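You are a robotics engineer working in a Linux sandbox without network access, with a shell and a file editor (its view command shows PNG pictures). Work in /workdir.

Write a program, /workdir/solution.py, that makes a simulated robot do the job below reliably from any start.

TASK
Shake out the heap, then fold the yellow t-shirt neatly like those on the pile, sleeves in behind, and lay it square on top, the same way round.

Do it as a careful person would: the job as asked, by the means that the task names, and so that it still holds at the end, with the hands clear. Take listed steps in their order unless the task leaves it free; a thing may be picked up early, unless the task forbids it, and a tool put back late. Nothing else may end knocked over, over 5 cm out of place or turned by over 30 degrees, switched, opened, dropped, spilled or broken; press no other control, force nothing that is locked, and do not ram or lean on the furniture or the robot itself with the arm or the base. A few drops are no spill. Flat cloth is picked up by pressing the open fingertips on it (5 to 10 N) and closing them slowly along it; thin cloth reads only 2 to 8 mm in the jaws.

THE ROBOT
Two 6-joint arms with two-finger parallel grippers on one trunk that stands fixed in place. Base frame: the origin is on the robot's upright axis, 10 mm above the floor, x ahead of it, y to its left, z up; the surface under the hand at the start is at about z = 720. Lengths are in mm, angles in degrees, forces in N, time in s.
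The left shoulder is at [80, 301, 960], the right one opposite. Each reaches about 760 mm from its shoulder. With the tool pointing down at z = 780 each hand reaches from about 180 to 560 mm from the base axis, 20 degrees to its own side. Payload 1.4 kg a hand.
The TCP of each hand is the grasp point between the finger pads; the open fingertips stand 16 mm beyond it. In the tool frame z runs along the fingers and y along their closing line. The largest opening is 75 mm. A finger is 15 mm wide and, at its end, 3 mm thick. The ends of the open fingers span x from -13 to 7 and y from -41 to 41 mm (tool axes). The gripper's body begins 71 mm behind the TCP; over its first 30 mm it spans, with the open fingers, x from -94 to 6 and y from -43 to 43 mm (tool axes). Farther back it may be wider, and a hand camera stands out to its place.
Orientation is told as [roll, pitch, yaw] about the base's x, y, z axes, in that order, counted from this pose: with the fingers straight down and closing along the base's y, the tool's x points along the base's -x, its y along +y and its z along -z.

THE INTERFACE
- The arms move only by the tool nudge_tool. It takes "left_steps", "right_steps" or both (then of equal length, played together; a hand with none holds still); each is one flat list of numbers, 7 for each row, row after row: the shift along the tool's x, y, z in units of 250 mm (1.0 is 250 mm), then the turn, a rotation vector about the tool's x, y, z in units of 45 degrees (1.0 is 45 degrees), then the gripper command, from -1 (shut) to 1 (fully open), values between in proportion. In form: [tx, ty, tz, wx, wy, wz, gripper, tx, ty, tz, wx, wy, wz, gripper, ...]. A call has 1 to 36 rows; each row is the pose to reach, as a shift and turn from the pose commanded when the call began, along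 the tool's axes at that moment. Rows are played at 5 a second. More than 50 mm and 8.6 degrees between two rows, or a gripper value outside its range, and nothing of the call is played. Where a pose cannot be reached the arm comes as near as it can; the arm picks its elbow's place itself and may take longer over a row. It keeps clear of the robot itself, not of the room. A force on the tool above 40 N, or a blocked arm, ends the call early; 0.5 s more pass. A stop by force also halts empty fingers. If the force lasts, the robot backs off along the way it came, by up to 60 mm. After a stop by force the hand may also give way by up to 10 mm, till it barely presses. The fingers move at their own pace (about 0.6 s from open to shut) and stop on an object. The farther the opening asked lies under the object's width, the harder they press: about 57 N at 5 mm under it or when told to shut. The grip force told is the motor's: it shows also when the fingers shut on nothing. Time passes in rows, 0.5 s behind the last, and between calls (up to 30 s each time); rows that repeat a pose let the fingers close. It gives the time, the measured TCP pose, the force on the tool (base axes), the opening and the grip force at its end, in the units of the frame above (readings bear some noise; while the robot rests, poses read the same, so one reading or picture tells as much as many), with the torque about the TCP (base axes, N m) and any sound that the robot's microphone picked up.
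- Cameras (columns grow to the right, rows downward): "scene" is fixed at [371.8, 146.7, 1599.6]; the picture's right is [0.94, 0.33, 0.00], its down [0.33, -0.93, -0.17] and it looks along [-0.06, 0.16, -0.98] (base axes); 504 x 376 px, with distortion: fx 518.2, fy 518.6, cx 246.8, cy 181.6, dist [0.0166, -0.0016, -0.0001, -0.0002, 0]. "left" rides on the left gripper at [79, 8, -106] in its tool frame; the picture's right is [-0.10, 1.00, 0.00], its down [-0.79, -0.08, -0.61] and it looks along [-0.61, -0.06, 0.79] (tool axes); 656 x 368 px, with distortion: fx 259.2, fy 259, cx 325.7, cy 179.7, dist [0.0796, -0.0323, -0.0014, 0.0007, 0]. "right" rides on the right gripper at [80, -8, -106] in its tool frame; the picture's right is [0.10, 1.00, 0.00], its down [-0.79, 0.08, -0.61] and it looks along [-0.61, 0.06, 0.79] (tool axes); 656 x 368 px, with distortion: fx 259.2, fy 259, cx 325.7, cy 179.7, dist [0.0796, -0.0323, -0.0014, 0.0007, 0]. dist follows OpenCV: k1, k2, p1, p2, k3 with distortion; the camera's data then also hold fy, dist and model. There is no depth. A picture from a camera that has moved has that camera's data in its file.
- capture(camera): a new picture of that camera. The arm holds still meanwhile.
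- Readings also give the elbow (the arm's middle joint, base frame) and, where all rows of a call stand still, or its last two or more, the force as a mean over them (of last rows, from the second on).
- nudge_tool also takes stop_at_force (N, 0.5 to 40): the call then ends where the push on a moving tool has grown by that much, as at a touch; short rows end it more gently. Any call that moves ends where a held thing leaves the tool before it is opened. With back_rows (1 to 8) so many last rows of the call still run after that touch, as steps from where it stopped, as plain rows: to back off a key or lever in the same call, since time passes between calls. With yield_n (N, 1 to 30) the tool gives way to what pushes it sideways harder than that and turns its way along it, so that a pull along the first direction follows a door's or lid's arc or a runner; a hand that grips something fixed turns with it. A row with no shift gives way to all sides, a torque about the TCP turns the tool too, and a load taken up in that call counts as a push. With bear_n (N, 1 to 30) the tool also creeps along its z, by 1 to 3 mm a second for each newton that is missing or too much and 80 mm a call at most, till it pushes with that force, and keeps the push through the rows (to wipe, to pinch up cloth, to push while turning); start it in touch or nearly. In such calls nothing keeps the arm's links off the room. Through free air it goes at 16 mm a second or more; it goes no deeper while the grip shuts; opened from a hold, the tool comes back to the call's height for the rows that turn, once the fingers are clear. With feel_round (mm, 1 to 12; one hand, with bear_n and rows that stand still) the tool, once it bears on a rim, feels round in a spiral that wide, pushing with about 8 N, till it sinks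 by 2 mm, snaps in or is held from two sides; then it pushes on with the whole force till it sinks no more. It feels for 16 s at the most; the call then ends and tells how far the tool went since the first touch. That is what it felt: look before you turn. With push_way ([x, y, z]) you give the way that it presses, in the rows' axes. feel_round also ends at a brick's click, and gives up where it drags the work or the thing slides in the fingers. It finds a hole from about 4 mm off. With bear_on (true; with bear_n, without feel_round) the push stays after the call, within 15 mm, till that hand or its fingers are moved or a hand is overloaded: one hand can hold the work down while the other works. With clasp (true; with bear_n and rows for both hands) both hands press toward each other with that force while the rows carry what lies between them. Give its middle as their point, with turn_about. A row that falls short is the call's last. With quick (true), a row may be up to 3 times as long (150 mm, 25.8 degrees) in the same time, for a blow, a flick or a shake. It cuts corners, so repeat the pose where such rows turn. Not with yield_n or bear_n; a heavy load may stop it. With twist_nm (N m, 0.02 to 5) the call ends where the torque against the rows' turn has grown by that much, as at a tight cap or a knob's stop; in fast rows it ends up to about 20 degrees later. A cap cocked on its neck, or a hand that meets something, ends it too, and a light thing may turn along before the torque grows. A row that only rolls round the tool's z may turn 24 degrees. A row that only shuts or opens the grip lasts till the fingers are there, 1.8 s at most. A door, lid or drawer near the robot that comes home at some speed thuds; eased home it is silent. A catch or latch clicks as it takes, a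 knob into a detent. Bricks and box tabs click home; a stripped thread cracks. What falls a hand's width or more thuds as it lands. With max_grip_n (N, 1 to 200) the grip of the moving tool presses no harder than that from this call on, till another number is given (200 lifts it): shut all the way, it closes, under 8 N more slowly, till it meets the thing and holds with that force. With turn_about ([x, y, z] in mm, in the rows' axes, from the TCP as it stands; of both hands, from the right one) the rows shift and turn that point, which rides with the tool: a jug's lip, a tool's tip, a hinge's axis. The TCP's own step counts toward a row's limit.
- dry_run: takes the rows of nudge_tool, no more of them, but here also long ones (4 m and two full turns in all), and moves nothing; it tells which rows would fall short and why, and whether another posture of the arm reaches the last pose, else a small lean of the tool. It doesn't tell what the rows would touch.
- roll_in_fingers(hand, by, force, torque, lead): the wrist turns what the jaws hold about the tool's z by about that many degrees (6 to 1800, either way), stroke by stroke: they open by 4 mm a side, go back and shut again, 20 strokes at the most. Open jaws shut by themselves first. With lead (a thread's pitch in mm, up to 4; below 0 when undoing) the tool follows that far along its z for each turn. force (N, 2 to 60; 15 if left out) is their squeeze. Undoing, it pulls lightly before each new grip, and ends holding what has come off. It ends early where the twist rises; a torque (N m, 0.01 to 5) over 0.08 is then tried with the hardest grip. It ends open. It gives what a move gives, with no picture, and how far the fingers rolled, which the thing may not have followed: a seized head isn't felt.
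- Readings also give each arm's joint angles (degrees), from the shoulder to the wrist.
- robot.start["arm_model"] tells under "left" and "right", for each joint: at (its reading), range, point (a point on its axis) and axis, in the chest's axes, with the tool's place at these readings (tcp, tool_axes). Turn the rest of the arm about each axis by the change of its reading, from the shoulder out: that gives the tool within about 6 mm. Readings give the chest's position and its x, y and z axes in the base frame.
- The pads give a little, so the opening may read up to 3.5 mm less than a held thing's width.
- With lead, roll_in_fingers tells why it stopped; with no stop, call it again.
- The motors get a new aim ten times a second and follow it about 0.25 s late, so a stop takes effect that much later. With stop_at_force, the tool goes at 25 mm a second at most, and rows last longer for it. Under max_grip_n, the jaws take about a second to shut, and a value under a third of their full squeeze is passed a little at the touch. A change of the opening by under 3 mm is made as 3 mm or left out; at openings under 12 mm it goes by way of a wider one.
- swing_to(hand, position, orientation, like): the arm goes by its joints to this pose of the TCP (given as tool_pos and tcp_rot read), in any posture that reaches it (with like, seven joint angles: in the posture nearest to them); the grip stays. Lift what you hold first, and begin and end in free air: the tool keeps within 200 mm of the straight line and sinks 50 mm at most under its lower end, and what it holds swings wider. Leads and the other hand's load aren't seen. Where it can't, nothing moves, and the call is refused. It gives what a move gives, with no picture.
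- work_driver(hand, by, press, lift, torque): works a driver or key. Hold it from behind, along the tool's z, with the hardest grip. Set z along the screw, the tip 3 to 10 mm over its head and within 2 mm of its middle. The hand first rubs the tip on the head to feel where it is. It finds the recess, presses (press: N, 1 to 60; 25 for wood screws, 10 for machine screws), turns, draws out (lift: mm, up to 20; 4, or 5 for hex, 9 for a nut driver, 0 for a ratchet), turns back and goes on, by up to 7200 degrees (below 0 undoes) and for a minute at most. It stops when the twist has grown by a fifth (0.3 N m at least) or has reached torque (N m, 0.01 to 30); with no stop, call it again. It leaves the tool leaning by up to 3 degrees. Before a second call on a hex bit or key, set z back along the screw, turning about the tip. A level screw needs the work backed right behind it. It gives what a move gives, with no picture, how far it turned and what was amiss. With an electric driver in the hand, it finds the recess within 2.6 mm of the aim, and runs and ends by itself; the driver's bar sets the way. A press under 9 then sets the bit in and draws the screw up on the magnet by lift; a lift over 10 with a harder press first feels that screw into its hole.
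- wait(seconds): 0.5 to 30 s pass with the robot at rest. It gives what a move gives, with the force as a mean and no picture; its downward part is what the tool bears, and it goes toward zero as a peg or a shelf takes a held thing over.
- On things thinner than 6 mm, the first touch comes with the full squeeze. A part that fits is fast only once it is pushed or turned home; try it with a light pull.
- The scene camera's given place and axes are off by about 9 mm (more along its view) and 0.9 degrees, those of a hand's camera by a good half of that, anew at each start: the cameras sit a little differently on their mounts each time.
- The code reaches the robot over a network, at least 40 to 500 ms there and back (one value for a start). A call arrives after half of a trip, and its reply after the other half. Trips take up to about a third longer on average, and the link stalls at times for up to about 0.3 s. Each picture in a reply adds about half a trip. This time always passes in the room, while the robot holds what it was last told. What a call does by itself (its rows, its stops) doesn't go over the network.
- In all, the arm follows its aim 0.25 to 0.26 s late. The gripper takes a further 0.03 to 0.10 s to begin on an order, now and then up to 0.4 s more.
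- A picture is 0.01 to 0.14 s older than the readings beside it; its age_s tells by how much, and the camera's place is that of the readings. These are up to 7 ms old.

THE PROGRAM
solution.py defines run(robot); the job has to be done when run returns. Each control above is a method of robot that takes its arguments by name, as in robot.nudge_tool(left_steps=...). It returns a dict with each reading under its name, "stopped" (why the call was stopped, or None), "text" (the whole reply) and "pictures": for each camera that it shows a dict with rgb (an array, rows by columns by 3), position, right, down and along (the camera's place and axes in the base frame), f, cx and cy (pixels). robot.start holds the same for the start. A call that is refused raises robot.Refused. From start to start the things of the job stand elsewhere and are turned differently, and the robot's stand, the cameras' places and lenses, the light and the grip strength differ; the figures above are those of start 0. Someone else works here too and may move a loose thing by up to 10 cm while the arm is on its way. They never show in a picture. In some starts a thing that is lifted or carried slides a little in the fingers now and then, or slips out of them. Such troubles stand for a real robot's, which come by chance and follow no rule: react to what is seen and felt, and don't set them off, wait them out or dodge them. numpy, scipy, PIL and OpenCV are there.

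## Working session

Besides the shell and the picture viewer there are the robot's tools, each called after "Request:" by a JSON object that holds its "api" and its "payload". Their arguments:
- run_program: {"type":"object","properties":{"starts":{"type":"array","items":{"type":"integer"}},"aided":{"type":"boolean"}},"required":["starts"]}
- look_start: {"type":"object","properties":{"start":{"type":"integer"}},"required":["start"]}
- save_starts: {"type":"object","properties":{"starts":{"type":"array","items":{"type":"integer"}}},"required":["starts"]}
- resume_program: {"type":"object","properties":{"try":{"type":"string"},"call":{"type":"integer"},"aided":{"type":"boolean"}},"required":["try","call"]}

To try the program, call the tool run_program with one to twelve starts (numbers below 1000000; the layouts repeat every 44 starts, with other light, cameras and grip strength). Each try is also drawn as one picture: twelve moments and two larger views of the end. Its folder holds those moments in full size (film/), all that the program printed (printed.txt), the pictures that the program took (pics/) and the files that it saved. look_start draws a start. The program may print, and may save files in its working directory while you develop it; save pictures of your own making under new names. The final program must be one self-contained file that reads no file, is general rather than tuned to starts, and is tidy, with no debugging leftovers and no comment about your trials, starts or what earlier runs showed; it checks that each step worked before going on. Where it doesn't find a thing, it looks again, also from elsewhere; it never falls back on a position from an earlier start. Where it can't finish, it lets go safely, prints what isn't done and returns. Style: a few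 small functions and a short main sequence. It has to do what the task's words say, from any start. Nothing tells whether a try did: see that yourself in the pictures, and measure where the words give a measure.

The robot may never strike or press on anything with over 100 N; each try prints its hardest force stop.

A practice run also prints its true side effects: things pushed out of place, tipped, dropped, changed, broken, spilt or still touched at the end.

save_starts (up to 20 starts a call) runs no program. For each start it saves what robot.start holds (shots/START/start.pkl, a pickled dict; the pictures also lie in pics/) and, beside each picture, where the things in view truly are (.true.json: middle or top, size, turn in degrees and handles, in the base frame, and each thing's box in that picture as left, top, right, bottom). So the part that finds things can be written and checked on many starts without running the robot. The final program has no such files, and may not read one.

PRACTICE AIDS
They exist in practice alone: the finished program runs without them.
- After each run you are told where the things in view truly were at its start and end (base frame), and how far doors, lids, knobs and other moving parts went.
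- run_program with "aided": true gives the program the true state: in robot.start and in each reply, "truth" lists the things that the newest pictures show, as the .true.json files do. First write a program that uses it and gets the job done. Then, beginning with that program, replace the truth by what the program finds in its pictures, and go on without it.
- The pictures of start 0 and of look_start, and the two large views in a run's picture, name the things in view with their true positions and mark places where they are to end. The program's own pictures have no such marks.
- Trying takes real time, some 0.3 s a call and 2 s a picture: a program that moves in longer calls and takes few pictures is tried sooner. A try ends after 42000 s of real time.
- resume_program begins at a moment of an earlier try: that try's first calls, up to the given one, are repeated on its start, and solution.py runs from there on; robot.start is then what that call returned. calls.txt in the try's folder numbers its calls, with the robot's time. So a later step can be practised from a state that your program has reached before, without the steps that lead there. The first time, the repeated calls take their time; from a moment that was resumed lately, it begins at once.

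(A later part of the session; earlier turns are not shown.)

```bash
cd /workdir && cat src/a_geometry.py src/b_vision.py src/c_rig.py
```

```text
"""Shake out a heaped t-shirt, fold it with the sleeves behind and lay it on the pile."""
from contextlib import suppress
from itertools import product

import cv2
import numpy as np
from scipy import ndimage
from scipy.optimize import least_squares
from scipy.spatial.transform import Rotation

LEFT, RIGHT = HANDS = ("left", "right")
ARM_BASE = {LEFT: np.array([60.0, 300.0]), RIGHT: np.array([60.0, -300.0])}
SHOULDER_OUT, SHOULDER_Z, UPPER_ARM, FOREARM, WRIST_LINK = 20.0, 960.0, 264.0, 252.2, 74.0
JOINT_MIN = np.array([-130, -80, 19, -70, -80, -113])
JOINT_MAX = np.array([130, 110, 156, 98, 80, 113])
TIP = np.array([-3.0, 0.0, 16.0])  # fingertips from the TCP, tool axes
WRIST = np.array([-41.0, 0.0, -182.3])  # wrist from the fingertips
LENS = np.array([82.0, 0.0, -122.0])  # hand camera from the fingertips
MOTOR = np.array([-72.0, 0.0, -110.0])  # the far end of the gripper's body
TRUNK = np.array([197, 520, 895])  # camera and motor have to stay beyond one of these
DOWN = np.diag([-1.0, 1.0, -1.0])
OPEN = 75.0
FINGER_HALF = 10.0
EVASIONS = np.array(sorted(product(range(-30, 31, 3), range(-50, 61)), key=lambda e: np.hypot(*e)))  # of yaw and lean
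JOINT_STIFFNESS = np.array([80e3, 80e3, 40e3])  # shoulder, elbow, wrist: N mm per radian
# How far off the readings may be: the six joints, the arm's base, the camera's turn and its shift.
LIKELY_ERROR = np.array([0.3, 0.6, 0.5, 3, 3, 3, 12, 12, 4, 0.4, 0.4, 0.4, 5, 5, 6])
JOINTS, BASE, LENS_TURN, LENS_SHIFT = slice(0, 6), slice(6, 9), slice(9, 12), slice(12, 15)
PARK = {LEFT: dict(at=(230, 640), h=220, yaw=60, lean=10), RIGHT: dict(at=(290, -480), h=240, yaw=0, lean=10)}
READY = {LEFT: dict(at=(400, 420), h=200, yaw=10, lean=10, roll=0, spin=0),
         RIGHT: dict(at=(240, 40), h=200, yaw=62, lean=15, roll=0, spin=0)}
WORK_MIDDLE = np.array([440.0, 380.0])
HANDOVER = np.array([320.0, 205.0])  # where both hands can pick up cloth
# Half the outline of the spread shirt: along it from the hem, and across from its middle line.
HALF_SHIRT = np.array([(0, 157), (242, 157), (237, 198), (315, 235), (388, 133), (425, 57), (412, 0)], float)
SHIRT_LENGTH = HALF_SHIRT[:, 0].max()
CUFF_SPAN = 2 * HALF_SHIRT[:, 1].max() - 10
TRAIL = 180.0  # a folded shirt that is towed follows like a trailer of this length
BITE = 28.0  # how far inside an edge the jaws meet


class Failed(Exception):
    """A step did not work."""


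def persist(tries, step, *args):
    """Repeat a step until it works, but only so often."""
    for _ in range(tries - 1):
        try:
            return step(*args)
        except Failed as failure:
            print("trying again:", failure)
    return step(*args)


# ---------------------------------------------------------------- geometry

def heading(degrees):
    return np.array([np.cos(np.radians(degrees)), np.sin(np.radians(degrees))])


def bearing(vector):
    return float(np.degrees(np.arctan2(vector[1], vector[0])))


def wrap(degrees):
    return (degrees + 180) % 360 - 180


def length(vector):
    return np.linalg.norm(vector, axis=-1)


def tool_axes(yaw, lean, roll=0.0, spin=0.0):
    """Fingers down and turned by yaw; their tips then point ahead by lean and to the left by roll, and spin."""
    angles = np.stack(np.broadcast_arrays(yaw, -np.asarray(lean), roll), -1)
    spun = Rotation.from_euler("z", spin, degrees=True).as_matrix()
    return Rotation.from_euler("ZYX", angles, degrees=True).as_matrix() @ spun @ DOWN


def joints_for(hand, tip, axes):
    """The arm's joint angles for a pose of the fingertips."""
    wrist = tip + axes @ WRIST
    away = wrist[..., :2] - ARM_BASE[hand]
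    swing = np.arctan2(away[..., 1], away[..., 0])
    cos, sin = np.cos(swing)[..., None], np.sin(swing)[..., None]
    out = cos * axes[..., 0, :] + sin * axes[..., 1, :]
    across = cos * axes[..., 1, :] - sin * axes[..., 0, :]
    pitch = np.arctan2(out[..., 2], -axes[..., 2, 2])
    r = length(away) - SHOULDER_OUT - WRIST_LINK * np.sin(pitch)
    z = wrist[..., 2] - SHOULDER_Z + WRIST_LINK * np.cos(pitch)
    elbow = np.arccos(np.clip((r * r + z * z - UPPER_ARM ** 2 - FOREARM ** 2) / (2 * UPPER_ARM * FOREARM), -1, 1))
    shoulder = np.arctan2(r, z) - np.arctan2(FOREARM * np.sin(elbow), UPPER_ARM + FOREARM * np.cos(elbow))
    return np.degrees(np.stack([swing, shoulder, elbow, np.pi - pitch - shoulder - elbow,
                                np.arcsin(np.clip(across[..., 2], -1, 1)),
                                np.arctan2(-across[..., 0], across[..., 1])], -1))


def pose_for(hand, joints):
    """The pose of the fingertips at these joint angles."""
    swing, shoulder, elbow, nod, tilt, spin = joints
    pitch = 180 - shoulder - elbow - nod
    z, r = UPPER_ARM * heading(shoulder) + FOREARM * heading(shoulder + elbow) + WRIST_LINK * heading(180 - pitch)
    axes = tool_axes(swing, pitch, tilt, spin)
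    wrist = np.append(ARM_BASE[hand] + (SHOULDER_OUT + r) * heading(swing), SHOULDER_Z + z)
    return wrist - axes @ WRIST, axes


def steps_between(hand, start, end, step, turn):
    """In how many even steps the joints get from start to end, if the tool may only move and turn so far in each."""
    for count in range(1, 200):
        tips, axes = map(np.array, zip(*[pose_for(hand, joints[:6]) for joints in np.linspace(start, end, count + 1)]))
        turns = Rotation.from_matrix(axes[1:] @ axes[:-1].transpose(0, 2, 1)).magnitude()
        if length(np.diff(tips - axes @ TIP, axis=0)).max() < step and turns.max() < np.radians(turn):
            break
    return count


def within_range(joints):
    return ((joints > JOINT_MIN) & (joints < JOINT_MAX)).all(-1)


# ---------------------------------------------------------------- pictures

def project(picture, place, axes, points):
    """Pixels of points, for a camera at that place with those axes; far outside where out of view."""
    local = (points - place) @ axes
    depth = np.maximum(local[..., 2], 1e-3)
    x, y = local[..., 0] / depth, local[..., 1] / depth
    k1, k2, p1, p2, k3 = picture["dist"]
    r = np.minimum(x * x + y * y, 2.6)
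    scale = 1 + k1 * r + k2 * r * r + k3 * r ** 3
    x, y = np.clip(x, -3, 3), np.clip(y, -3, 3)
    return np.stack([picture["f"] * (x * scale + 2 * p1 * x * y + p2 * (r + 2 * x * x)) + picture["cx"],
                     picture["fy"] * (y * scale + 2 * p2 * x * y + p1 * (r + 2 * y * y)) + picture["cy"]], -1)


def clear_of_gripper(picture, tip, axes):
    """Which pixels of a hand camera its own open gripper leaves free."""
    finger = np.array([(-13, 33, 6), (15, 33, 6), (15, 46, 6), (-13, 46, 6),
                       (15, 30, -66), (15, 68, -66), (-60, 30, -76), (-60, 90, -76)])
    body = np.array([(x, y, -84) for x in (16, -90) for y in (-66, 66)])
    free = np.ones(picture["rgb"].shape[:2], np.uint8)
    for part in (finger, finger * [1, -1, 1], body):
        pixels = project(picture, picture["place"], picture["axes"], tip + part @ axes.T)
        cv2.fillConvexPoly(free, cv2.convexHull(pixels.astype(np.int32)), 0)
    return free


class TopView:
    """A level plane as seen from above, pieced together from pictures."""

    def __init__(self, pictures, z, low=(120, -480), high=(920, 920), cell=2.0):
        self.low, self.cell = np.array(low, float), cell
        self.xy = np.stack(np.meshgrid(*[np.arange(a, b, cell) for a, b in zip(low, high)], indexing="ij"), -1)
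        points = np.dstack([self.xy, np.full(self.xy.shape[:2], z)])
        self.rgb = np.zeros(points.shape, np.float32)
        slant = np.full(points.shape[:2], np.inf)
        for picture in pictures:
            pixels = project(picture, picture["place"], picture["axes"], points).astype(np.float32)
            own = length(self.xy - picture["place"][:2]) / (picture["place"][2] - z)
            better = (cv2.remap(picture["free"], pixels, None, cv2.INTER_NEAREST) > 0) & (own < np.minimum(slant, 1.6))
            self.rgb[better] = cv2.remap(picture["rgb"], pixels, None, cv2.INTER_LINEAR,
                                         borderMode=cv2.BORDER_REPLICATE)[better]
            slant[better] = own[better]
        self.seen = np.isfinite(slant)
        red, green, blue = cv2.split(cv2.GaussianBlur(self.rgb, (0, 0), 1.5 / cell))
        yellow = (np.minimum(red, green) - blue > 0.26 * (red + 12)) & (green - blue > 0.5 * (red - blue))
        self.cloth = ndimage.binary_opening(ndimage.binary_fill_holes(yellow & self.seen), iterations=2)

    def garments(self, ignore=None):
        """The yellow patches, largest first, leaving out what a box covers."""
        labels, count = ndimage.label(self.cloth & ~ignore.covers(self.xy, 25) if ignore else self.cloth)
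        patches = [labels == k for k in range(1, count + 1)]
        return sorted((p for p in patches if p.sum() * self.cell ** 2 > 8000), key=np.sum, reverse=True)

    def printed(self, patch):
        """Where a patch has the most of both browner and paler marks than plain cloth, and their share there."""
        red, green, blue = cv2.split(cv2.GaussianBlur(self.rgb, (0, 0), 1 / self.cell) + 8)
        browner = green / red < 0.9 * np.median((green / red)[patch])
        paler = blue / green > 0.25 + np.median((blue / green)[patch])
        inner = ndimage.binary_erosion(ndimage.binary_closing(patch, iterations=10), iterations=2)
        share = np.minimum(*[cv2.GaussianBlur(np.float32(marks & inner), (0, 0), 12 / self.cell) for marks in (browner, paler)])
        return self.xy[np.unravel_index(share.argmax(), share.shape)], share.max()


class Box:
    """A rectangle on the table: u runs along it from its middle, v to the left."""

    def __init__(self, middle, direction, size=(0, 0)):
        self.middle, self.direction, self.size = np.asarray(middle, float), direction, np.asarray(size, float)
        self.axes = np.array([heading(direction), heading(direction + 90)])

    def at(self, u, v):
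        return self.middle + u * self.axes[0] + v * self.axes[1]

    def local(self, points):
        return (points - self.middle) @ self.axes.T

    def covers(self, points, margin=0):
        return (abs(self.local(points)) < self.size / 2 + margin).all(-1)


class Garment:
    """A yellow patch in a top view."""

    def __init__(self, view, patch):
        self.view, self.patch = view, patch
        self.points = view.xy[patch]
        self.area = patch.sum() * view.cell ** 2
        contour = max(cv2.findContours(patch.astype(np.uint8), cv2.RETR_EXTERNAL, cv2.CHAIN_APPROX_NONE)[0], key=len)
        self.outline = view.xy[contour[:, 0, 1], contour[:, 0, 0]]
        self.depth = ndimage.distance_transform_edt(patch)[patch] * view.cell
        self.mark, share = view.printed(patch)
        self.face_up = share > 0.06

    def farthest(self, direction, inside=0, among=True):
        """The point farthest in a direction among those that lie so far inside the outline."""
        points = self.points[(self.depth >= inside) & among]
        if not len(points):
            raise Failed("there is no cloth where it should be")
        return points[np.argmax(points @ heading(direction))]

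    def box(self, roughly):
        """The rectangle whose sides follow the outline best, pointing roughly in this direction."""
        def misfit(x):
            return (abs(Box(x[:2], x[2]).local(self.outline)) - x[3:] / 2).max(-1)

        turns = roughly + np.arange(-45, 46, 3)
        spans = [np.ptp(Box((0, 0), turn).local(self.outline), axis=0) for turn in turns]
        best = np.argmin(np.prod(spans, -1))
        x = least_squares(misfit, [*self.points.mean(0), turns[best], *spans[best]], loss="soft_l1", f_scale=3).x
        return Box(x[:2], x[2], x[3:])

    def fit(self, half_shape, guess, among=True):
        """The place of a symmetrical shape that fits the outline best, and their overlap."""
        shape = np.vstack([half_shape, half_shape[::-1] * [1, -1]]).astype(np.float32)

        def inside_by(x, points):
            return np.array([cv2.pointPolygonTest(shape, tuple(p), True) for p in Box(x[:2], x[2]).local(points)])

        outline = self.outline[among & (np.arange(len(self.outline)) % 3 == 0)]
        x = least_squares(inside_by, [*guess.middle, guess.direction], args=(outline,), loss="cauchy", f_scale=6,
                          jac=lambda x, p: np.transpose([inside_by(x + d, p) - inside_by(x - d, p) for d in np.eye(3) / 2])).x
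        shared = self.area * np.mean(inside_by(x, self.points[::7]) > 0)
        return Box(x[:2], x[2]), shared / (self.area + cv2.contourArea(shape) - shared)

    def as_spread(self):
        """Where the hem's middle is if the shirt lies spread, and how well that fits."""
        return self.fit(HALF_SHIRT, Box(self.points.mean(0) - [SHIRT_LENGTH / 2, 0], 0))

# ---------------------------------------------------------------- the robot

class Rig:
    """Both arms and their cameras, with the errors of their readings taken out.

    A hand's state is: at (x, y), h (of its lowest point over the table), yaw, lean, roll, spin, grip (opening) and press (N).
    """

    def __init__(self, robot):
        self.robot, self.reading = robot, robot.start
        self.table = 730.0
        self.error = {hand: np.zeros(len(LIKELY_ERROR)) for hand in HANDS}
        self.state, self.command, self.mount = {hand: dict(grip=OPEN) for hand in HANDS}, {}, {}
        for hand in HANDS:
            tip, axes = self.read_pose(hand)
            picture = robot.start["pictures"][hand]
            lens = np.stack([picture[k] for k in ("right", "down", "along")], -1)
            self.mount[hand] = axes.T @ (picture["position"] - tip), axes.T @ lens
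        self.take_bearings()
        self.read_state()

    def read_pose(self, hand):
        axes = Rotation.from_euler("xyz", self.reading[hand + "_tcp_rot"], degrees=True).as_matrix() @ DOWN
        return self.reading[hand + "_tool_pos"] + axes @ TIP, axes

    def true_pose(self, hand):
        tip, axes = pose_for(hand, joints_for(hand, *self.read_pose(hand)) + self.error[hand][JOINTS])
        return tip + self.error[hand][BASE], axes

    def read_state(self):
        for hand in HANDS:
            tip, axes = self.true_pose(hand)
            yaw, pitch, roll = Rotation.from_matrix(axes @ DOWN).as_euler("ZYX", degrees=True)
            self.state[hand] = dict(at=tip[:2], h=tip[2] - self.table, yaw=yaw, lean=-pitch, roll=roll, spin=0,
                                    grip=self.state[hand]["grip"], press=0)

    def take_bearings(self):
        """Make the poses now read the commanded ones."""
        for hand in HANDS:
            self.command[hand] = self.read_pose(hand)
            with suppress(self.robot.Refused):
                self.robot.swing_to(hand=hand, position=list(self.reading[hand + "_tool_pos"]),
                                    orientation=list(self.reading[hand + "_tcp_rot"]),
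                                    like=list(self.reading[hand + "_joint angles"]))

    def aim(self, hand, state):
        """The joint angles to command for a state, turning and leaning the hand where it must; or None."""
        error, spin = self.error[hand], 0
        tip = np.append(state["at"], self.table + state["h"]) - error[BASE]
        for _ in range(3):
            wrist = (joints_for(hand, tip, tool_axes(state["yaw"], state["lean"], state["roll"], spin)) - error[JOINTS])[5]
            spin += np.clip(state["spin"] - spin, JOINT_MIN[5] + 3 - wrist, JOINT_MAX[5] - 3 - wrist)
        options = tool_axes(state["yaw"] + EVASIONS[:, 0], state["lean"] + EVASIONS[:, 1], state["roll"], spin)
        tips = tip + np.outer(abs(options[:, 2, :2]) @ [FINGER_HALF, state["grip"] / 2], [0, 0, 1])
        joints = joints_for(hand, tips, options) - error[JOINTS]
        usable = within_range(joints)
        for part in (tips + options @ LENS, tips + options @ MOTOR):
            usable &= (abs(part) > TRUNK).any(-1) & (part[:, 2] > self.table + 38)
        if not usable.any():
            return None
        joints = joints[usable.argmax()]
        links = [SHOULDER_OUT, UPPER_ARM * heading(joints[1])[1], FOREARM * heading(joints[1] + joints[2])[1]]
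        levers = length(state["at"] - ARM_BASE[hand]) - np.cumsum(links)
        joints[1:4] += np.degrees(state["press"] * levers / JOINT_STIFFNESS)
        return joints

    def way_to(self, hand, start, goal, count):
        """Evenly spaced joint angles and openings from one state to another: straight if possible."""
        states = [{key: value + (goal[key] - value) * k / count for key, value in start.items()} for k in range(1, count + 1)]
        aims = {k: joints for k, state in enumerate(states, 1) if (joints := self.aim(hand, state)) is not None}
        if count not in aims:
            raise Failed(f"{np.round(goal['at'])} is out of the {hand} hand's reach")
        return [np.append(aims[min(n for n in aims if n >= k)], state["grip"]) for k, state in enumerate(states, 1)]

    def move(self, ways, quick=False, step=None):
        """Take each hand through its list of waypoints; a waypoint names what changes. Quick moves go by the joints."""
        step, turn = step or (110 if quick else 45), 24 if quick else 8
        state = dict(self.state)
        rows = {hand: [np.append(joints_for(hand, *self.command[hand]), state[hand]["grip"])] for hand in ways}
        for points in zip(*ways.values()):
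            goals = {hand: {key: np.asarray(point.get(key, value), float) for key, value in state[hand].items()}
                     for hand, point in zip(ways, points)}
            count = max(point.get("rows", 1) for point in points)
            for hand in () if quick else ways:
                count = max(count, steps_between(hand, rows[hand][-1], *self.way_to(hand, state[hand], goals[hand], 1), step, turn))
            for aims in zip(*[self.way_to(hand, state[hand], goals[hand], count) for hand in ways]):
                parts = max(steps_between(hand, rows[hand][-1], aim, max(step, 48), turn) for hand, aim in zip(ways, aims))
                for hand, aim in zip(ways, aims):
                    rows[hand] += list(np.linspace(rows[hand][-1], aim, parts + 1)[1:])
            state.update(goals)
        self.state = state
        for first in range(1, len(rows[hand]), 36):
            self.play({hand: [(*pose_for(hand, row[:6]), row[6]) for row in rows[hand][first:first + 36]] for hand in ways}, quick)

    def play(self, rows, quick):
        steps = {}
        for hand, poses in rows.items():
            tip0, axes0 = self.command[hand]
            steps[hand + "_steps"] = [float(value) for tip, axes, grip in poses for value in (
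                *axes0.T @ (tip - axes @ TIP - tip0 + axes0 @ TIP) / 250,
                *Rotation.from_matrix(axes0.T @ axes).as_rotvec(degrees=True) / 45,
                np.clip(2 * grip / OPEN - 1, -1, 1))]
            self.command[hand] = poses[-1][:2]
        try:
            self.reading = self.robot.nudge_tool(quick=quick, **steps)
            trouble = self.reading["stopped"] or next((key for key in self.reading if "out of reach" in key), None)
        except self.robot.Refused as refusal:
            trouble = str(refusal)
        if trouble:
            short = max(length(self.read_pose(hand)[0] - self.command[hand][0]) for hand in rows)
            self.take_bearings()
            if self.reading.get("stopped") or short > 20:
                self.read_state()
                raise Failed(trouble)

    def camera(self, picture, error):
        """The true place and axes of the camera that took a picture."""
        offset, lens = self.mount[picture["hand"]]
        tip, axes = pose_for(picture["hand"], picture["joints"] + error[JOINTS])
        turn = Rotation.from_rotvec(error[LENS_TURN], degrees=True).as_matrix()
        return tip + error[BASE] + axes @ (offset + error[LENS_SHIFT]), axes @ turn @ lens

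    def look(self, hand, **where):
        """Take a picture with a hand's camera from a waypoint."""
        self.move({hand: [{"grip": OPEN, "roll": 0, "spin": 0, "press": 0, **where}, {}]}, quick=True)
        return self.picture(hand)

    def picture(self, hand):
        picture = dict(self.robot.capture(camera=hand)["pictures"][hand], hand=hand)
        picture.update(place=picture["position"], axes=np.stack([picture[k] for k in ("right", "down", "along")], -1))
        offset, lens = self.mount[hand]
        axes = picture["axes"] @ lens.T
        tip = picture["place"] - axes @ offset
        picture.update(joints=joints_for(hand, tip, axes), free=clear_of_gripper(picture, tip, axes))
        picture["place"], picture["axes"] = self.camera(picture, self.error[hand])
        return picture

    def park(self, *hands):
        self.move({hand: [dict(h=max(self.state[hand]["h"], 160), press=0), dict(PARK[hand], roll=0, spin=0, grip=OPEN)]
                   for hand in hands}, quick=True)

    def holds(self, hand, least=0.7):
        return self.reading[hand + "_gripper_width"] > least
```

```bash
cd /workdir && cat src/d_calibrate.py; echo ------------; cat srcX/e_spread.py; echo -----------; cat srcX/f_fold.py
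```

```text
# ---------------------------------------------------------------- getting to know the place

def find_print(rig):
    """Where the print of the pile's top shirt is."""
    pictures = []
    for y, yaw in ((-20, 0), (-200, 0), (-120, -30), (60, 10)):
        pictures.append(rig.look(RIGHT, at=(275, y), h=250, yaw=yaw, lean=-5))
        view = TopView(pictures[-1:], rig.table + 40)
        for patch in view.garments():
            spot, strength = view.printed(patch)
            print('patch', patch.sum() * 4, spot, strength)  # DEV
            if strength > 0.2 and view.seen[length(view.xy - spot) < 45].all():
                return np.append(spot, rig.table + 40), pictures[-1]
    raise Failed("the pile is not to be seen")


def viewpoints(rig, hand, mark):
    """Widely differing waypoints from which a hand's camera sees the mark."""
    options = np.array(list(product(range(-100, 101, 10), range(-20, 41, 10), range(-30, 31, 15),
                                    range(-36, 37, 12), (240, 300, 360))), float)
    turn, lean, roll, aside, distance = options.T
    yaw = bearing(mark[:2] - ARM_BASE[hand]) + turn
    axes = tool_axes(yaw, lean, roll)
    ray = np.stack(np.broadcast_arrays(-0.36, np.tan(np.radians(aside)), 1), -1)
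    lens = mark - np.einsum("nij,nj->ni", axes, ray * (distance / length(ray))[:, None])
    tip = lens - axes @ LENS
    usable = (within_range(joints_for(hand, tip, axes)) & within_range(joints_for(hand, tip + [0, 0, FINGER_HALF], axes))
              & (tip[:, 0] > 235) & (lens[:, 0] > 210) & (tip[:, 2] > mark[2] + 110) & (lens[:, 2] > mark[2] + 0.65 * distance))
    for wish_turn, wish in product((-90, 0, 90), ((-20, 0, -36, 240), (30, 0, -36, 360), (30, 0, 36, 240), (-20, 0, 36, 360))):
        k = np.argmin(length((options - [wish_turn, *wish]) / [10, 15, 40, 12, 80]) + 1e3 * ~usable)
        yield dict(at=tip[k, :2], h=tip[k, 2] - rig.table, yaw=yaw[k], lean=lean[k], roll=roll[k])


def sight(picture, pattern, mark):
    """The pixel at which a picture shows the pattern that lies near the mark, or None."""
    view = TopView([picture], mark[2], mark[:2] - 120, mark[:2] + 120, 1.0)
    if not view.cloth.any():
        return None
    view.rgb[~view.seen] = np.median(view.rgb[view.cloth], 0)
    match = cv2.matchTemplate(view.rgb, pattern, cv2.TM_CCOEFF_NORMED)
    middle = view.xy[np.unravel_index(match.argmax(), match.shape)] + (np.array(pattern.shape[:2]) - 1) / 2
    if match.max() < 0.7 or not view.seen[length(view.xy - middle) < 18].all():
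        return None
    return project(picture, picture["place"], picture["axes"], np.append(middle, mark[2]))


def calibrate(rig):
    """Find the errors of joints and camera mounts by watching the pile's print from many sides."""
    rig.park(LEFT)
    mark, picture = find_print(rig)
    pattern = TopView([picture], mark[2], mark[:2] - 30, mark[:2] + 30.5, 1.0).rgb
    sightings = []
    for hand in (RIGHT, LEFT):
        pictures = [rig.look(hand, **where) for where in viewpoints(rig, hand, mark)]
        found = [(picture, pixel) for picture in pictures if (pixel := sight(picture, pattern, mark)) is not None]
        rig.park(hand)
        print(hand, 'found', len(found))  # DEV
        if len(found) < 7:
            raise Failed("the pile's print was lost from view")
        sightings += found

    def misfit(x):
        errors = dict(zip(HANDS, np.split(x[3:], 2)))
        off = [project(picture, *rig.camera(picture, errors[picture["hand"]]), mark + x[:3]) - pixel for picture, pixel in sightings]
        return np.concatenate([np.ravel(off) / 0.7, x[3:] / np.tile(LIKELY_ERROR, 2)])

    fit = least_squares(misfit, np.zeros(3 + 2 * len(LIKELY_ERROR)), loss="soft_l1", f_scale=2)
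    print('fit', np.abs(fit.fun[:-30]).mean().round(2), *np.split(fit.x[3:], 2), mark + fit.x[:3])  # DEV
    if np.abs(fit.fun[:2 * len(sightings)]).mean() > 2:
        raise Failed("the pile did not lie still")
    rig.error = dict(zip(HANDS, np.split(fit.x[3:], 2)))
    rig.read_state()
    return mark + fit.x[:3]


def touch(rig, hand, spot, above):
    """The height at which the fingertips, coming down from above, meet the table."""
    over = dict(at=spot, yaw=bearing(spot - ARM_BASE[hand]), lean=0, roll=0, grip=35, h=170)
    rig.move({hand: [over, dict(h=above + 15)]}, quick=True)
    for h in np.arange(above, above - 120, -7.0):
        rig.move({hand: [dict(h=h)]})
        tip, axes = rig.true_pose(hand)
        reached = tip[2] - FINGER_HALF * abs(axes[2, 0]) - rig.table
        if reached - h > 13:
            rig.move({hand: [dict(h=170)]}, quick=True)
            return reached
    raise Failed("the table was not found")


def look_down(rig, hand, direction):
    """A picture, from high up, of the band of table that runs in this direction from the arm's base."""
    side = -1 if hand == LEFT else 1
    turn = dict(yaw=direction + 85 * side, lean=-16, roll=-28 * side)
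    tip = np.append(ARM_BASE[hand] + 345 * heading(direction), 453) - tool_axes(**turn) @ LENS
    return rig.look(hand, at=tip[:2], h=tip[2], **turn)


def survey(rig, hand, near, height, ignore=None):
    """The garment nearest to a point, looked at from above until all of its outline has been seen."""
    first = bearing(near - ARM_BASE[hand])
    directions = [d for d in first + 18 * np.array([0.5, -0.5, 1.5, -1.5, 2.5, -2.5, 3.5, -3.5, 4.5, -4.5]) if abs(d) < 64]
    pictures = [look_down(rig, hand, directions.pop(0))]
    while directions:
        pictures.append(look_down(rig, hand, directions.pop(0)))
        view = TopView(pictures, rig.table + height)
        patches = view.garments(ignore)
        if patches:
            patch = min(patches, key=lambda p: length(view.xy[p] - near).min())
            hidden = view.xy[ndimage.binary_dilation(patch, iterations=5) & ~view.seen & (view.xy[..., 0] > TRUNK[0])]
            if len(hidden) < 10:
                return Garment(view, patch)
            directions.sort(key=lambda d: abs(d - bearing(hidden[0] - ARM_BASE[hand])))
    raise Failed("the garment could not be seen whole")


def find_pile(rig, near, height):
    """The top shirt of the pile as a box that points toward its collar."""
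    pile = survey(rig, RIGHT, near, height)
    return pile.box(bearing(pile.points.mean(0) - pile.mark))


def bare_spot(wish, shirt, pile):
    """The spot nearest to the wished one where nothing lies on the table."""
    spots = np.array(list(product(range(250, 460, 10), range(0, 650, 10))), float)
    free = (length(spots[:, None] - shirt.points[::20]).min(1) > 55) & ~pile.covers(spots, 70)
    return spots[np.argmin(length(spots - wish) + 1e4 * ~free)]


def prepare(rig):
    """Calibrate the arms, feel for the table, and find the pile and the heap."""
    mark = persist(3, calibrate, rig)
    pile = find_pile(rig, mark[:2], mark[2] - rig.table - 8)
    rig.park(RIGHT)
    heap = survey(rig, LEFT, WORK_MIDDLE, 4, pile)
    table = touch(rig, LEFT, bare_spot((430, 550), heap, pile), mark[2] - rig.table - 20)
    rig.park(LEFT)
    rig.error[RIGHT][BASE][2] += table - touch(rig, RIGHT, bare_spot((260, 220), heap, pile), table + 14)
    rig.table += table
    rig.read_state()
    rig.park(RIGHT)
    return pile, mark[2] - rig.table

------------

# ---------------------------------------------------------------- handling cloth

def pinch(rig, grips, opening, force, clear=70, sweep=0, least=0.7):
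    """Pick up cloth at each hand's waypoint; where too little is caught, try again farther in.

    With sweep, the hand starts so far outward and comes in as it closes, to take an edge through all its layers.
    """
    def inward(grip, by):
        return grip["at"] + by * heading(grip["inward"])

    rig.move({hand: [READY[hand], {**grip, "at": inward(grip, -sweep), "h": clear, "grip": opening}, dict(h=45)]
              for hand, grip in grips.items()}, quick=True)
    for farther in (0, 8, 16):
        rig.move({hand: [dict(at=inward(grip, farther - sweep), h=30, grip=opening, rows=3), dict(h=12), dict(h=1, rows=2),
                         dict(press=force, rows=3), dict(at=inward(grip, farther), grip=0, press=1.3 * force, rows=5),
                         dict(press=force, rows=2), dict(h=12, press=0)] for hand, grip in grips.items()})
        grips = {hand: grip for hand, grip in grips.items() if not rig.holds(hand, least)}
        if not grips:
            return
        opening, force = opening + 5, force + 1
    raise Failed("the cloth was not caught")


def carry(rig, ways, **how):
    """Move with cloth in the hands and make sure that it is still there."""
    rig.move(ways, **how)
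    if not all(rig.holds(hand) for hand in ways):
        raise Failed("the cloth slipped out")


def abreast(span, way):
    """Waypoints for both hands side by side, from the right hand's (x, y, h, lean)."""
    return {LEFT: [dict(at=(x, y + span), h=h, yaw=20, lean=lean) for x, y, h, lean in way],
            RIGHT: [dict(at=(x, y), h=h, yaw=bearing((x, y) - ARM_BASE[RIGHT]), lean=lean) for x, y, h, lean in way]}


def let_go(rig, hands, away):
    rig.move({hand: [dict(grip=35, h=rig.state[hand]["h"] + 2, rows=2),
                     dict(at=rig.state[hand]["at"] + away, h=rig.state[hand]["h"] + 20),
                     dict(h=rig.state[hand]["h"] + 60)] for hand in hands})


def grip_at(hand, spot, inward, lean=20):
    return dict(at=spot, inward=inward, yaw=bearing(spot - ARM_BASE[hand]), lean=lean)


def can_pick(rig, hand, spot, pile):
    """Whether a hand reaches a spot on the table with its camera clear of the table and the pile."""
    joints = rig.aim(hand, dict(grip_at(hand, spot, 0), h=0, roll=0, spin=0, grip=0, press=0))
    if joints is None or spot[0] < 225:
        return False
    tip, axes = pose_for(hand, joints)
    lens = tip + axes @ LENS
    return lens[2] - rig.table > (68 if pile.covers(lens[:2], 35) else 42)


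def hand_over(rig, grip):
    """Draw a corner to where the right hand can take it."""
    pinch(rig, {LEFT: dict(grip, yaw=bearing(grip["at"] - ARM_BASE[LEFT]), lean=0)}, 28, 4, clear=150)
    high = np.clip(length(grip["at"] - HANDOVER) / 3, 20, 130)
    carry(rig, {LEFT: [dict(at=(grip["at"] + HANDOVER) / 2, h=high), dict(at=HANDOVER, h=14, yaw=0, lean=0)]})
    let_go(rig, [LEFT], (0, 0))


# ---------------------------------------------------------------- spreading the shirt

def ends(shirt):
    """Grips for the two corners that lie farthest apart: the one nearer to the right arm comes first."""
    hull = cv2.convexHull(shirt.outline.astype(np.float32))[:, 0]
    a, b = np.unravel_index(length(hull[:, None] - hull).argmax(), (len(hull),) * 2)
    near, far = sorted(hull[[a, b]], key=lambda p: length(p - ARM_BASE[RIGHT]))
    along = bearing(far - near)
    return (grip_at(RIGHT, shirt.farthest(along + 180, 12), along),
            grip_at(LEFT, shirt.farthest(along, 12), along + 180))


def shake_out(rig):
    """Lift the shirt by its cuffs, shake it and lay it down with its hem toward the robot."""
    span = 2 * HALF_SHIRT[:, 1].max() - 10
    carry(rig, {hand: [dict(h=150, lean=42)] + way for hand, way in abreast(span - 100, [(420, 180, 430, 60)]).items()})
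    carry(rig, abreast(span, [(420, 180, 430, 60)]), step=25)
    carry(rig, abreast(span, [(480, 180, 480, 72), (380, 180, 400, 52)] * 3 + [(420, 180, 430, 60)]), quick=True, step=140)
    carry(rig, abreast(span, [(250, 210, 400, 50), (245, 210, 310, 40), (390, 218, 160, 40), (528, 232, 75, 40)]), step=38)
    let_go(rig, HANDS, (0, 0))


def turn_over(rig, shirt, pile):
    """Shake the shirt out again with each cuff in the other hand."""
    hand_over(rig, grip_at(LEFT, shirt.farthest(70, 12), -110))
    shirt = survey(rig, LEFT, HANDOVER + [80, 80], 4, pile)
    far = shirt.farthest(-60, 12, shirt.points[:, 0] > HANDOVER[0] + 80)
    near = shirt.farthest(-110, 12, length(shirt.points - HANDOVER) < 65)
    pinch(rig, {LEFT: dict(at=far, inward=110, yaw=-90, lean=25), RIGHT: grip_at(RIGHT, near, 70)}, 28, 4, 130)
    shake_out(rig)


def fling(rig, right, left):
    """Take the shirt by the corners of its hem and fling it out flat."""
    pinch(rig, {LEFT: left, RIGHT: right}, 36, 4.5)
    span = length(rig.state[LEFT]["at"] - rig.state[RIGHT]["at"]) + 5
    carry(rig, abreast(span, [(370, 266, 250, 50), (260, 266, 490, 75)]))
    carry(rig, abreast(span, [(x, 266, h, lean) for x, h, lean in (
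        (388, 480, 80), (513, 485, 85), (515, 490, 85), (510, 361, 75), (478, 233, 60), (432, 123, 45), (365, 54, 35),
        (300, 20, 30), (278, 10, 28))]), quick=True, step=145)
    let_go(rig, HANDS, (-20, 0))


def spread_step(rig, shirt, pile):
    """Do what brings the shirt nearer to lying flat on its face, hem toward the robot."""
    right, left = grip_at(RIGHT, shirt.farthest(-135, 20), 45), grip_at(LEFT, shirt.farthest(135, 20), -45)
    hem = left["at"] - right["at"]
    opened = shirt.area > 80000 and 235 < length(hem) < 310 and abs(bearing(hem) - 90) < 25
    print('opened', opened, round(length(hem)), round(bearing(hem)))  # DEV
    if not opened:
        right, left = ends(shirt)
    if opened and shirt.face_up:
        turn_over(rig, shirt, pile)
    elif not can_pick(rig, RIGHT, right["at"], pile):
        hand_over(rig, right)
    elif opened:
        fling(rig, right, dict(left, yaw=20, lean=0))
    else:
        pinch(rig, {LEFT: left, RIGHT: right}, 28, 4, 150)
        shake_out(rig)


def set_down(rig):
    """Lower whatever the hands hold, let it go and move them aside."""
    for hand in HANDS:
        if rig.state[hand]["grip"] < 10 and rig.holds(hand):
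            rig.move({hand: [dict(h=max(rig.state[hand]["h"], 120), press=0, roll=0)]})
    for hand, spot in ((LEFT, WORK_MIDDLE + [0, 90]), (RIGHT, HANDOVER + [0, 50])):
        if rig.state[hand]["grip"] < 10 and rig.holds(hand):
            rig.move({hand: [dict(grip_at(hand, spot, 0, 40)), dict(h=70)]})
            let_go(rig, [hand], (0, 0))
        rig.park(hand)


def spread(rig, pile):
    """Work on the shirt until it lies flat on its face."""
    near = WORK_MIDDLE
    for _ in range(7):
        rig.park(RIGHT)
        shirt = survey(rig, LEFT, near, 4, pile)
        near = shirt.points.mean(0)
        place, overlap = shirt.as_spread()
        print('spread', place.middle, round(place.direction), round(overlap, 3))  # DEV
        checkpoint(rig, 'spread')  # DEV
        if overlap > 0.87 and not shirt.face_up and abs(place.direction) < 25:
            return shirt
        try:
            spread_step(rig, shirt, pile)
        except Failed as failure:
            print("starting afresh:", failure)
            set_down(rig)
    raise Failed("the shirt could not be spread out")
-----------

# ---------------------------------------------------------------- folding

def slide(rig, start, end, yaw, turn=0, h=6, opening=OPEN):
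    """Bear on the cloth with the left hand, and shift and turn it on the table."""
    rig.move({LEFT: [dict(at=start, h=110, yaw=yaw, lean=0, roll=0, spin=0, grip=opening), dict(h=55)]}, quick=True)
    rig.move({LEFT: [dict(h=h + 12), dict(h=h, press=2, rows=3), dict(at=end, yaw=yaw + turn), {},
                     dict(h=h + 20, press=0, rows=2), dict(h=100)]}, step=25)


def turn_in(rig, place, start, end, high, low):
    """Take the edge of the cloth and lay it over sideways, in an arc so high and ending so low."""
    side = np.sign(place.local(start)[1])
    inward = -side * place.axes[1]
    roll = next((r for r in range(45, 0, -5) if length(end + inward * (45 + 182 * heading(r)[1]) - ARM_BASE[LEFT]) < 560), 0)
    print('turn in', place.local(start), place.local(end), roll)  # DEV
    pinch(rig, {LEFT: dict(at=start, inward=bearing(inward), yaw=place.direction, lean=0, roll=-8 * side)}, 44, 3, sweep=10)
    carry(rig, {LEFT: [dict(at=start + (end - start) * (1 - heading(t)[0]) / 2, h=8 + (low - 4) * t / 180 + high * heading(t)[1],
                            roll=side * min(roll, t / 3)) for t in range(30, 181, 30)]}, step=30)
    rig.move({LEFT: [dict(at=end + 3 * inward, h=low, grip=16, rows=3), dict(at=end + 45 * inward, h=low + 10, rows=3), dict(h=100)]})


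def fold_sides(rig, shirt, pile):
    """Draw the shirt clear by its left sleeve; then fold both sides and their sleeves onto its back."""
    cuff = shirt.farthest(65, 24)
    slide(rig, cuff, cuff + [-10, 80], bearing(cuff - ARM_BASE[LEFT]), h=1, opening=20)
    shirt = survey(rig, LEFT, WORK_MIDDLE, 4, pile)
    place, _ = shirt.as_spread()
    print('place', place.middle, place.direction, _)  # DEV
    checkpoint(rig, 'towed')  # DEV
    width = pile.size[1] - 8
    for side in (-1, 1):
        for first, last, u, v, high, low in ((50, 60, 55, 154, 48, 16), (230, 390, 305, 220, 75, 22)):
            along = place.local(shirt.points)[:, 0]
            start = shirt.farthest(place.direction + 90 * side, 17, (along > first) & (along < last))
            turn_in(rig, place, start, place.at(u, side * (width - min(v, abs(place.local(start)[1]) + 55))), high, low)
            shirt = survey(rig, LEFT, place.at(210, 0), 6, pile)
    return shirt


def draw_near(rig, shirt, pile):
    """Slide the strip to where both hands reach its hem; bearing on it off its middle turns it as well."""
    goal = Box((490, 300), 0)
    for _ in range(6):
        strip = shirt.box(0)
        print('strip', strip.middle, round(strip.direction), strip.size)  # DEV
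        shift, turn = strip.local(goal.middle), -strip.direction
        if (abs(shift) < [22, 14]).all() and abs(turn) < 5:
            return shirt, strip
        u = np.clip(SHIRT_LENGTH ** 2 / 12 * np.radians(turn) / shift[1], -130, 100) - 25
        slide(rig, strip.at(u, 0), goal.at(u, 0), strip.direction + 90, turn)
        shirt = survey(rig, LEFT, goal.middle, 8, pile)
    raise Failed("the shirt could not be drawn near")


def astride(box, span, way):
    """Waypoints for the hands at both sides of a box, leaning toward each other, from (u, h, lean, flip).

    flip turns what they hold forward over its end.
    """
    return {hand: [dict(at=box.at(u, side * span / 2), h=h, yaw=box.direction - 90 * side, lean=lean, roll=0,
                        spin=90 + side * flip) for u, h, lean, flip in way] for hand, side in ((LEFT, 1), (RIGHT, -1))}


def take_by_sides(rig, garment, box, inset, opening, least):
    """Take both side edges so far from the box's near end; gives the place between the hands and their distance."""
    u, v = box.local(garment.points).T
    edges = v[abs(u + box.size[0] / 2 - inset) < 6]
    held, span = Box(box.at(inset - box.size[0] / 2, (edges.max() + edges.min()) / 2), box.direction), np.ptp(edges) - 2 * BITE
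    grips = {hand: dict(point, inward=point["yaw"]) for hand, (point,) in astride(held, span, [(0, 0, 8, 0)]).items()}
    pinch(rig, grips, opening, 4, 130, BITE + 16 - opening / 2, least)
    return held, span


def find_collar(rig, foot, width):
    """Where the collar end of the strip lies, while its hem is held up over the foot."""
    view = TopView([rig.picture(LEFT)], rig.table + 8, foot.middle - [0, 170], foot.middle + [400, 170])
    patches = [patch for patch in view.garments() if patch[length(view.xy - foot.at(120, 0)) < 40].any()]
    if not patches:
        raise Failed("the collar is not to be seen")
    part = Garment(view, patches[0])
    end = foot.local(part.farthest(foot.direction, 6))[0] + 6
    shape = np.array([(0, width / 2), (np.interp(width / 2, *HALF_SHIRT[:-4:-1].T[::-1]), width / 2), *HALF_SHIRT[-2:]])
    collar, _ = part.fit(shape - [SHIRT_LENGTH, 0], Box(foot.at(end, 0), foot.direction), foot.local(part.outline)[:, 0] > end - 110)
    keep(rig, part, polys=[[collar.at(u - SHIRT_LENGTH, k * v) for k in (1, -1) for u, v in shape[::k]]]); print('collar', collar.middle, collar.direction)  # DEV
    return collar


def fold_across(rig, shirt, strip):
    """Lift the hem, which draws the strip nearer, and lay it over onto the shoulders."""
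    hem, span = take_by_sides(rig, shirt, strip, 20, 66, 2.5)
    foot = Box(hem.at(245 - hem.middle[0], 0), hem.direction)
    carry(rig, astride(foot, span, [(50, 70, 35, 35), (25, 150, 40, 65), (0, 230, 45, 90), (0, 232, 45, 90)]), step=22)
    collar = find_collar(rig, foot, strip.size[1])
    carry(rig, astride(collar, span, [(-185, 195, 45, 110), (-130, 135, 45, 135), (-75, 65, 45, 165),
                                      (-45, 36, 45, 180), (-30, 32, 45, 180)]), step=30)
    draw_away(rig)


def draw_away(rig):
    """Open both hands and draw them off sideways, which flattens the edges that they held."""
    outward = {hand: -heading(state["yaw"]) for hand, state in rig.state.items()}
    rig.move({hand: [dict(at=state["at"] + out * outward[hand], h=state["h"] + up, grip=20, rows=rows)
                     for out, up, rows in ((2, -6, 3), (40, 10, 3), (55, 75, 1))] for hand, state in rig.state.items()})


def turn_round(rig, packet, pile):
    """Tow the packet by one end and the other until its collar points toward the robot."""
    for end, goal in ((1, (400, 540)), (-1, (540, 330)), *((1, (320, 295)), (-1, (465, 290))) * 3):
        start = packet.at(72 * end, 0)
        askew = wrap(bearing(end * (goal - start)) - packet.direction)
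        turn = askew - 2 * bearing(heading(askew / 2) * [np.exp(length(goal - start) / TRAIL), 1])
        slide(rig, start, goal, wrap(2 * packet.direction + turn) / 2 - turn / 2, turn)
        shirt = survey(rig, LEFT, np.array(goal), 15, pile)
        expected, packet = packet.direction + turn, shirt.box(packet.direction + turn)
        print('tow', round(expected), packet.middle, round(packet.direction), packet.size)  # DEV
        if abs(packet.direction - 176) < 14 and length(packet.at(72, 0) - (320, 295)) < 25:
            return shirt, packet
    raise Failed("the folded shirt could not be turned round")


def lay_on_pile(rig, shirt, packet, pile, top):
    """Lift the packet by its shoulders and lay it on the pile, fold first, which turns it face up."""
    inset = 25
    held, span = take_by_sides(rig, shirt, Box(packet.middle, packet.direction - 180, packet.size), inset, 72, 4.5)
    hang = packet.size[0] - inset
    foot = Box(pile.at(-packet.size[0] / 2, 0), pile.direction)
    carry(rig, astride(held, span, [(25, 70, 35, 35), (70, 150, 40, 65), (90, top + hang + 50, 45, 90)]), step=22)
    carry(rig, astride(foot, span, [(25, top + hang + 50, 45, 90), (10, top + hang + 25, 45, 90)]), step=22)
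    rig.picture(LEFT)  # DEV
    way = [(0.05, 1, 90), (0.25, 0.88, 110), (0.55, 0.62, 135), (0.82, 0.33, 165), (0.95, 0.2, 180), (1, 0.17, 180)]
    carry(rig, astride(foot, span, [(u * hang, top + h * hang, 45, flip) for u, h, flip in way]), step=22)
    draw_away(rig)
```

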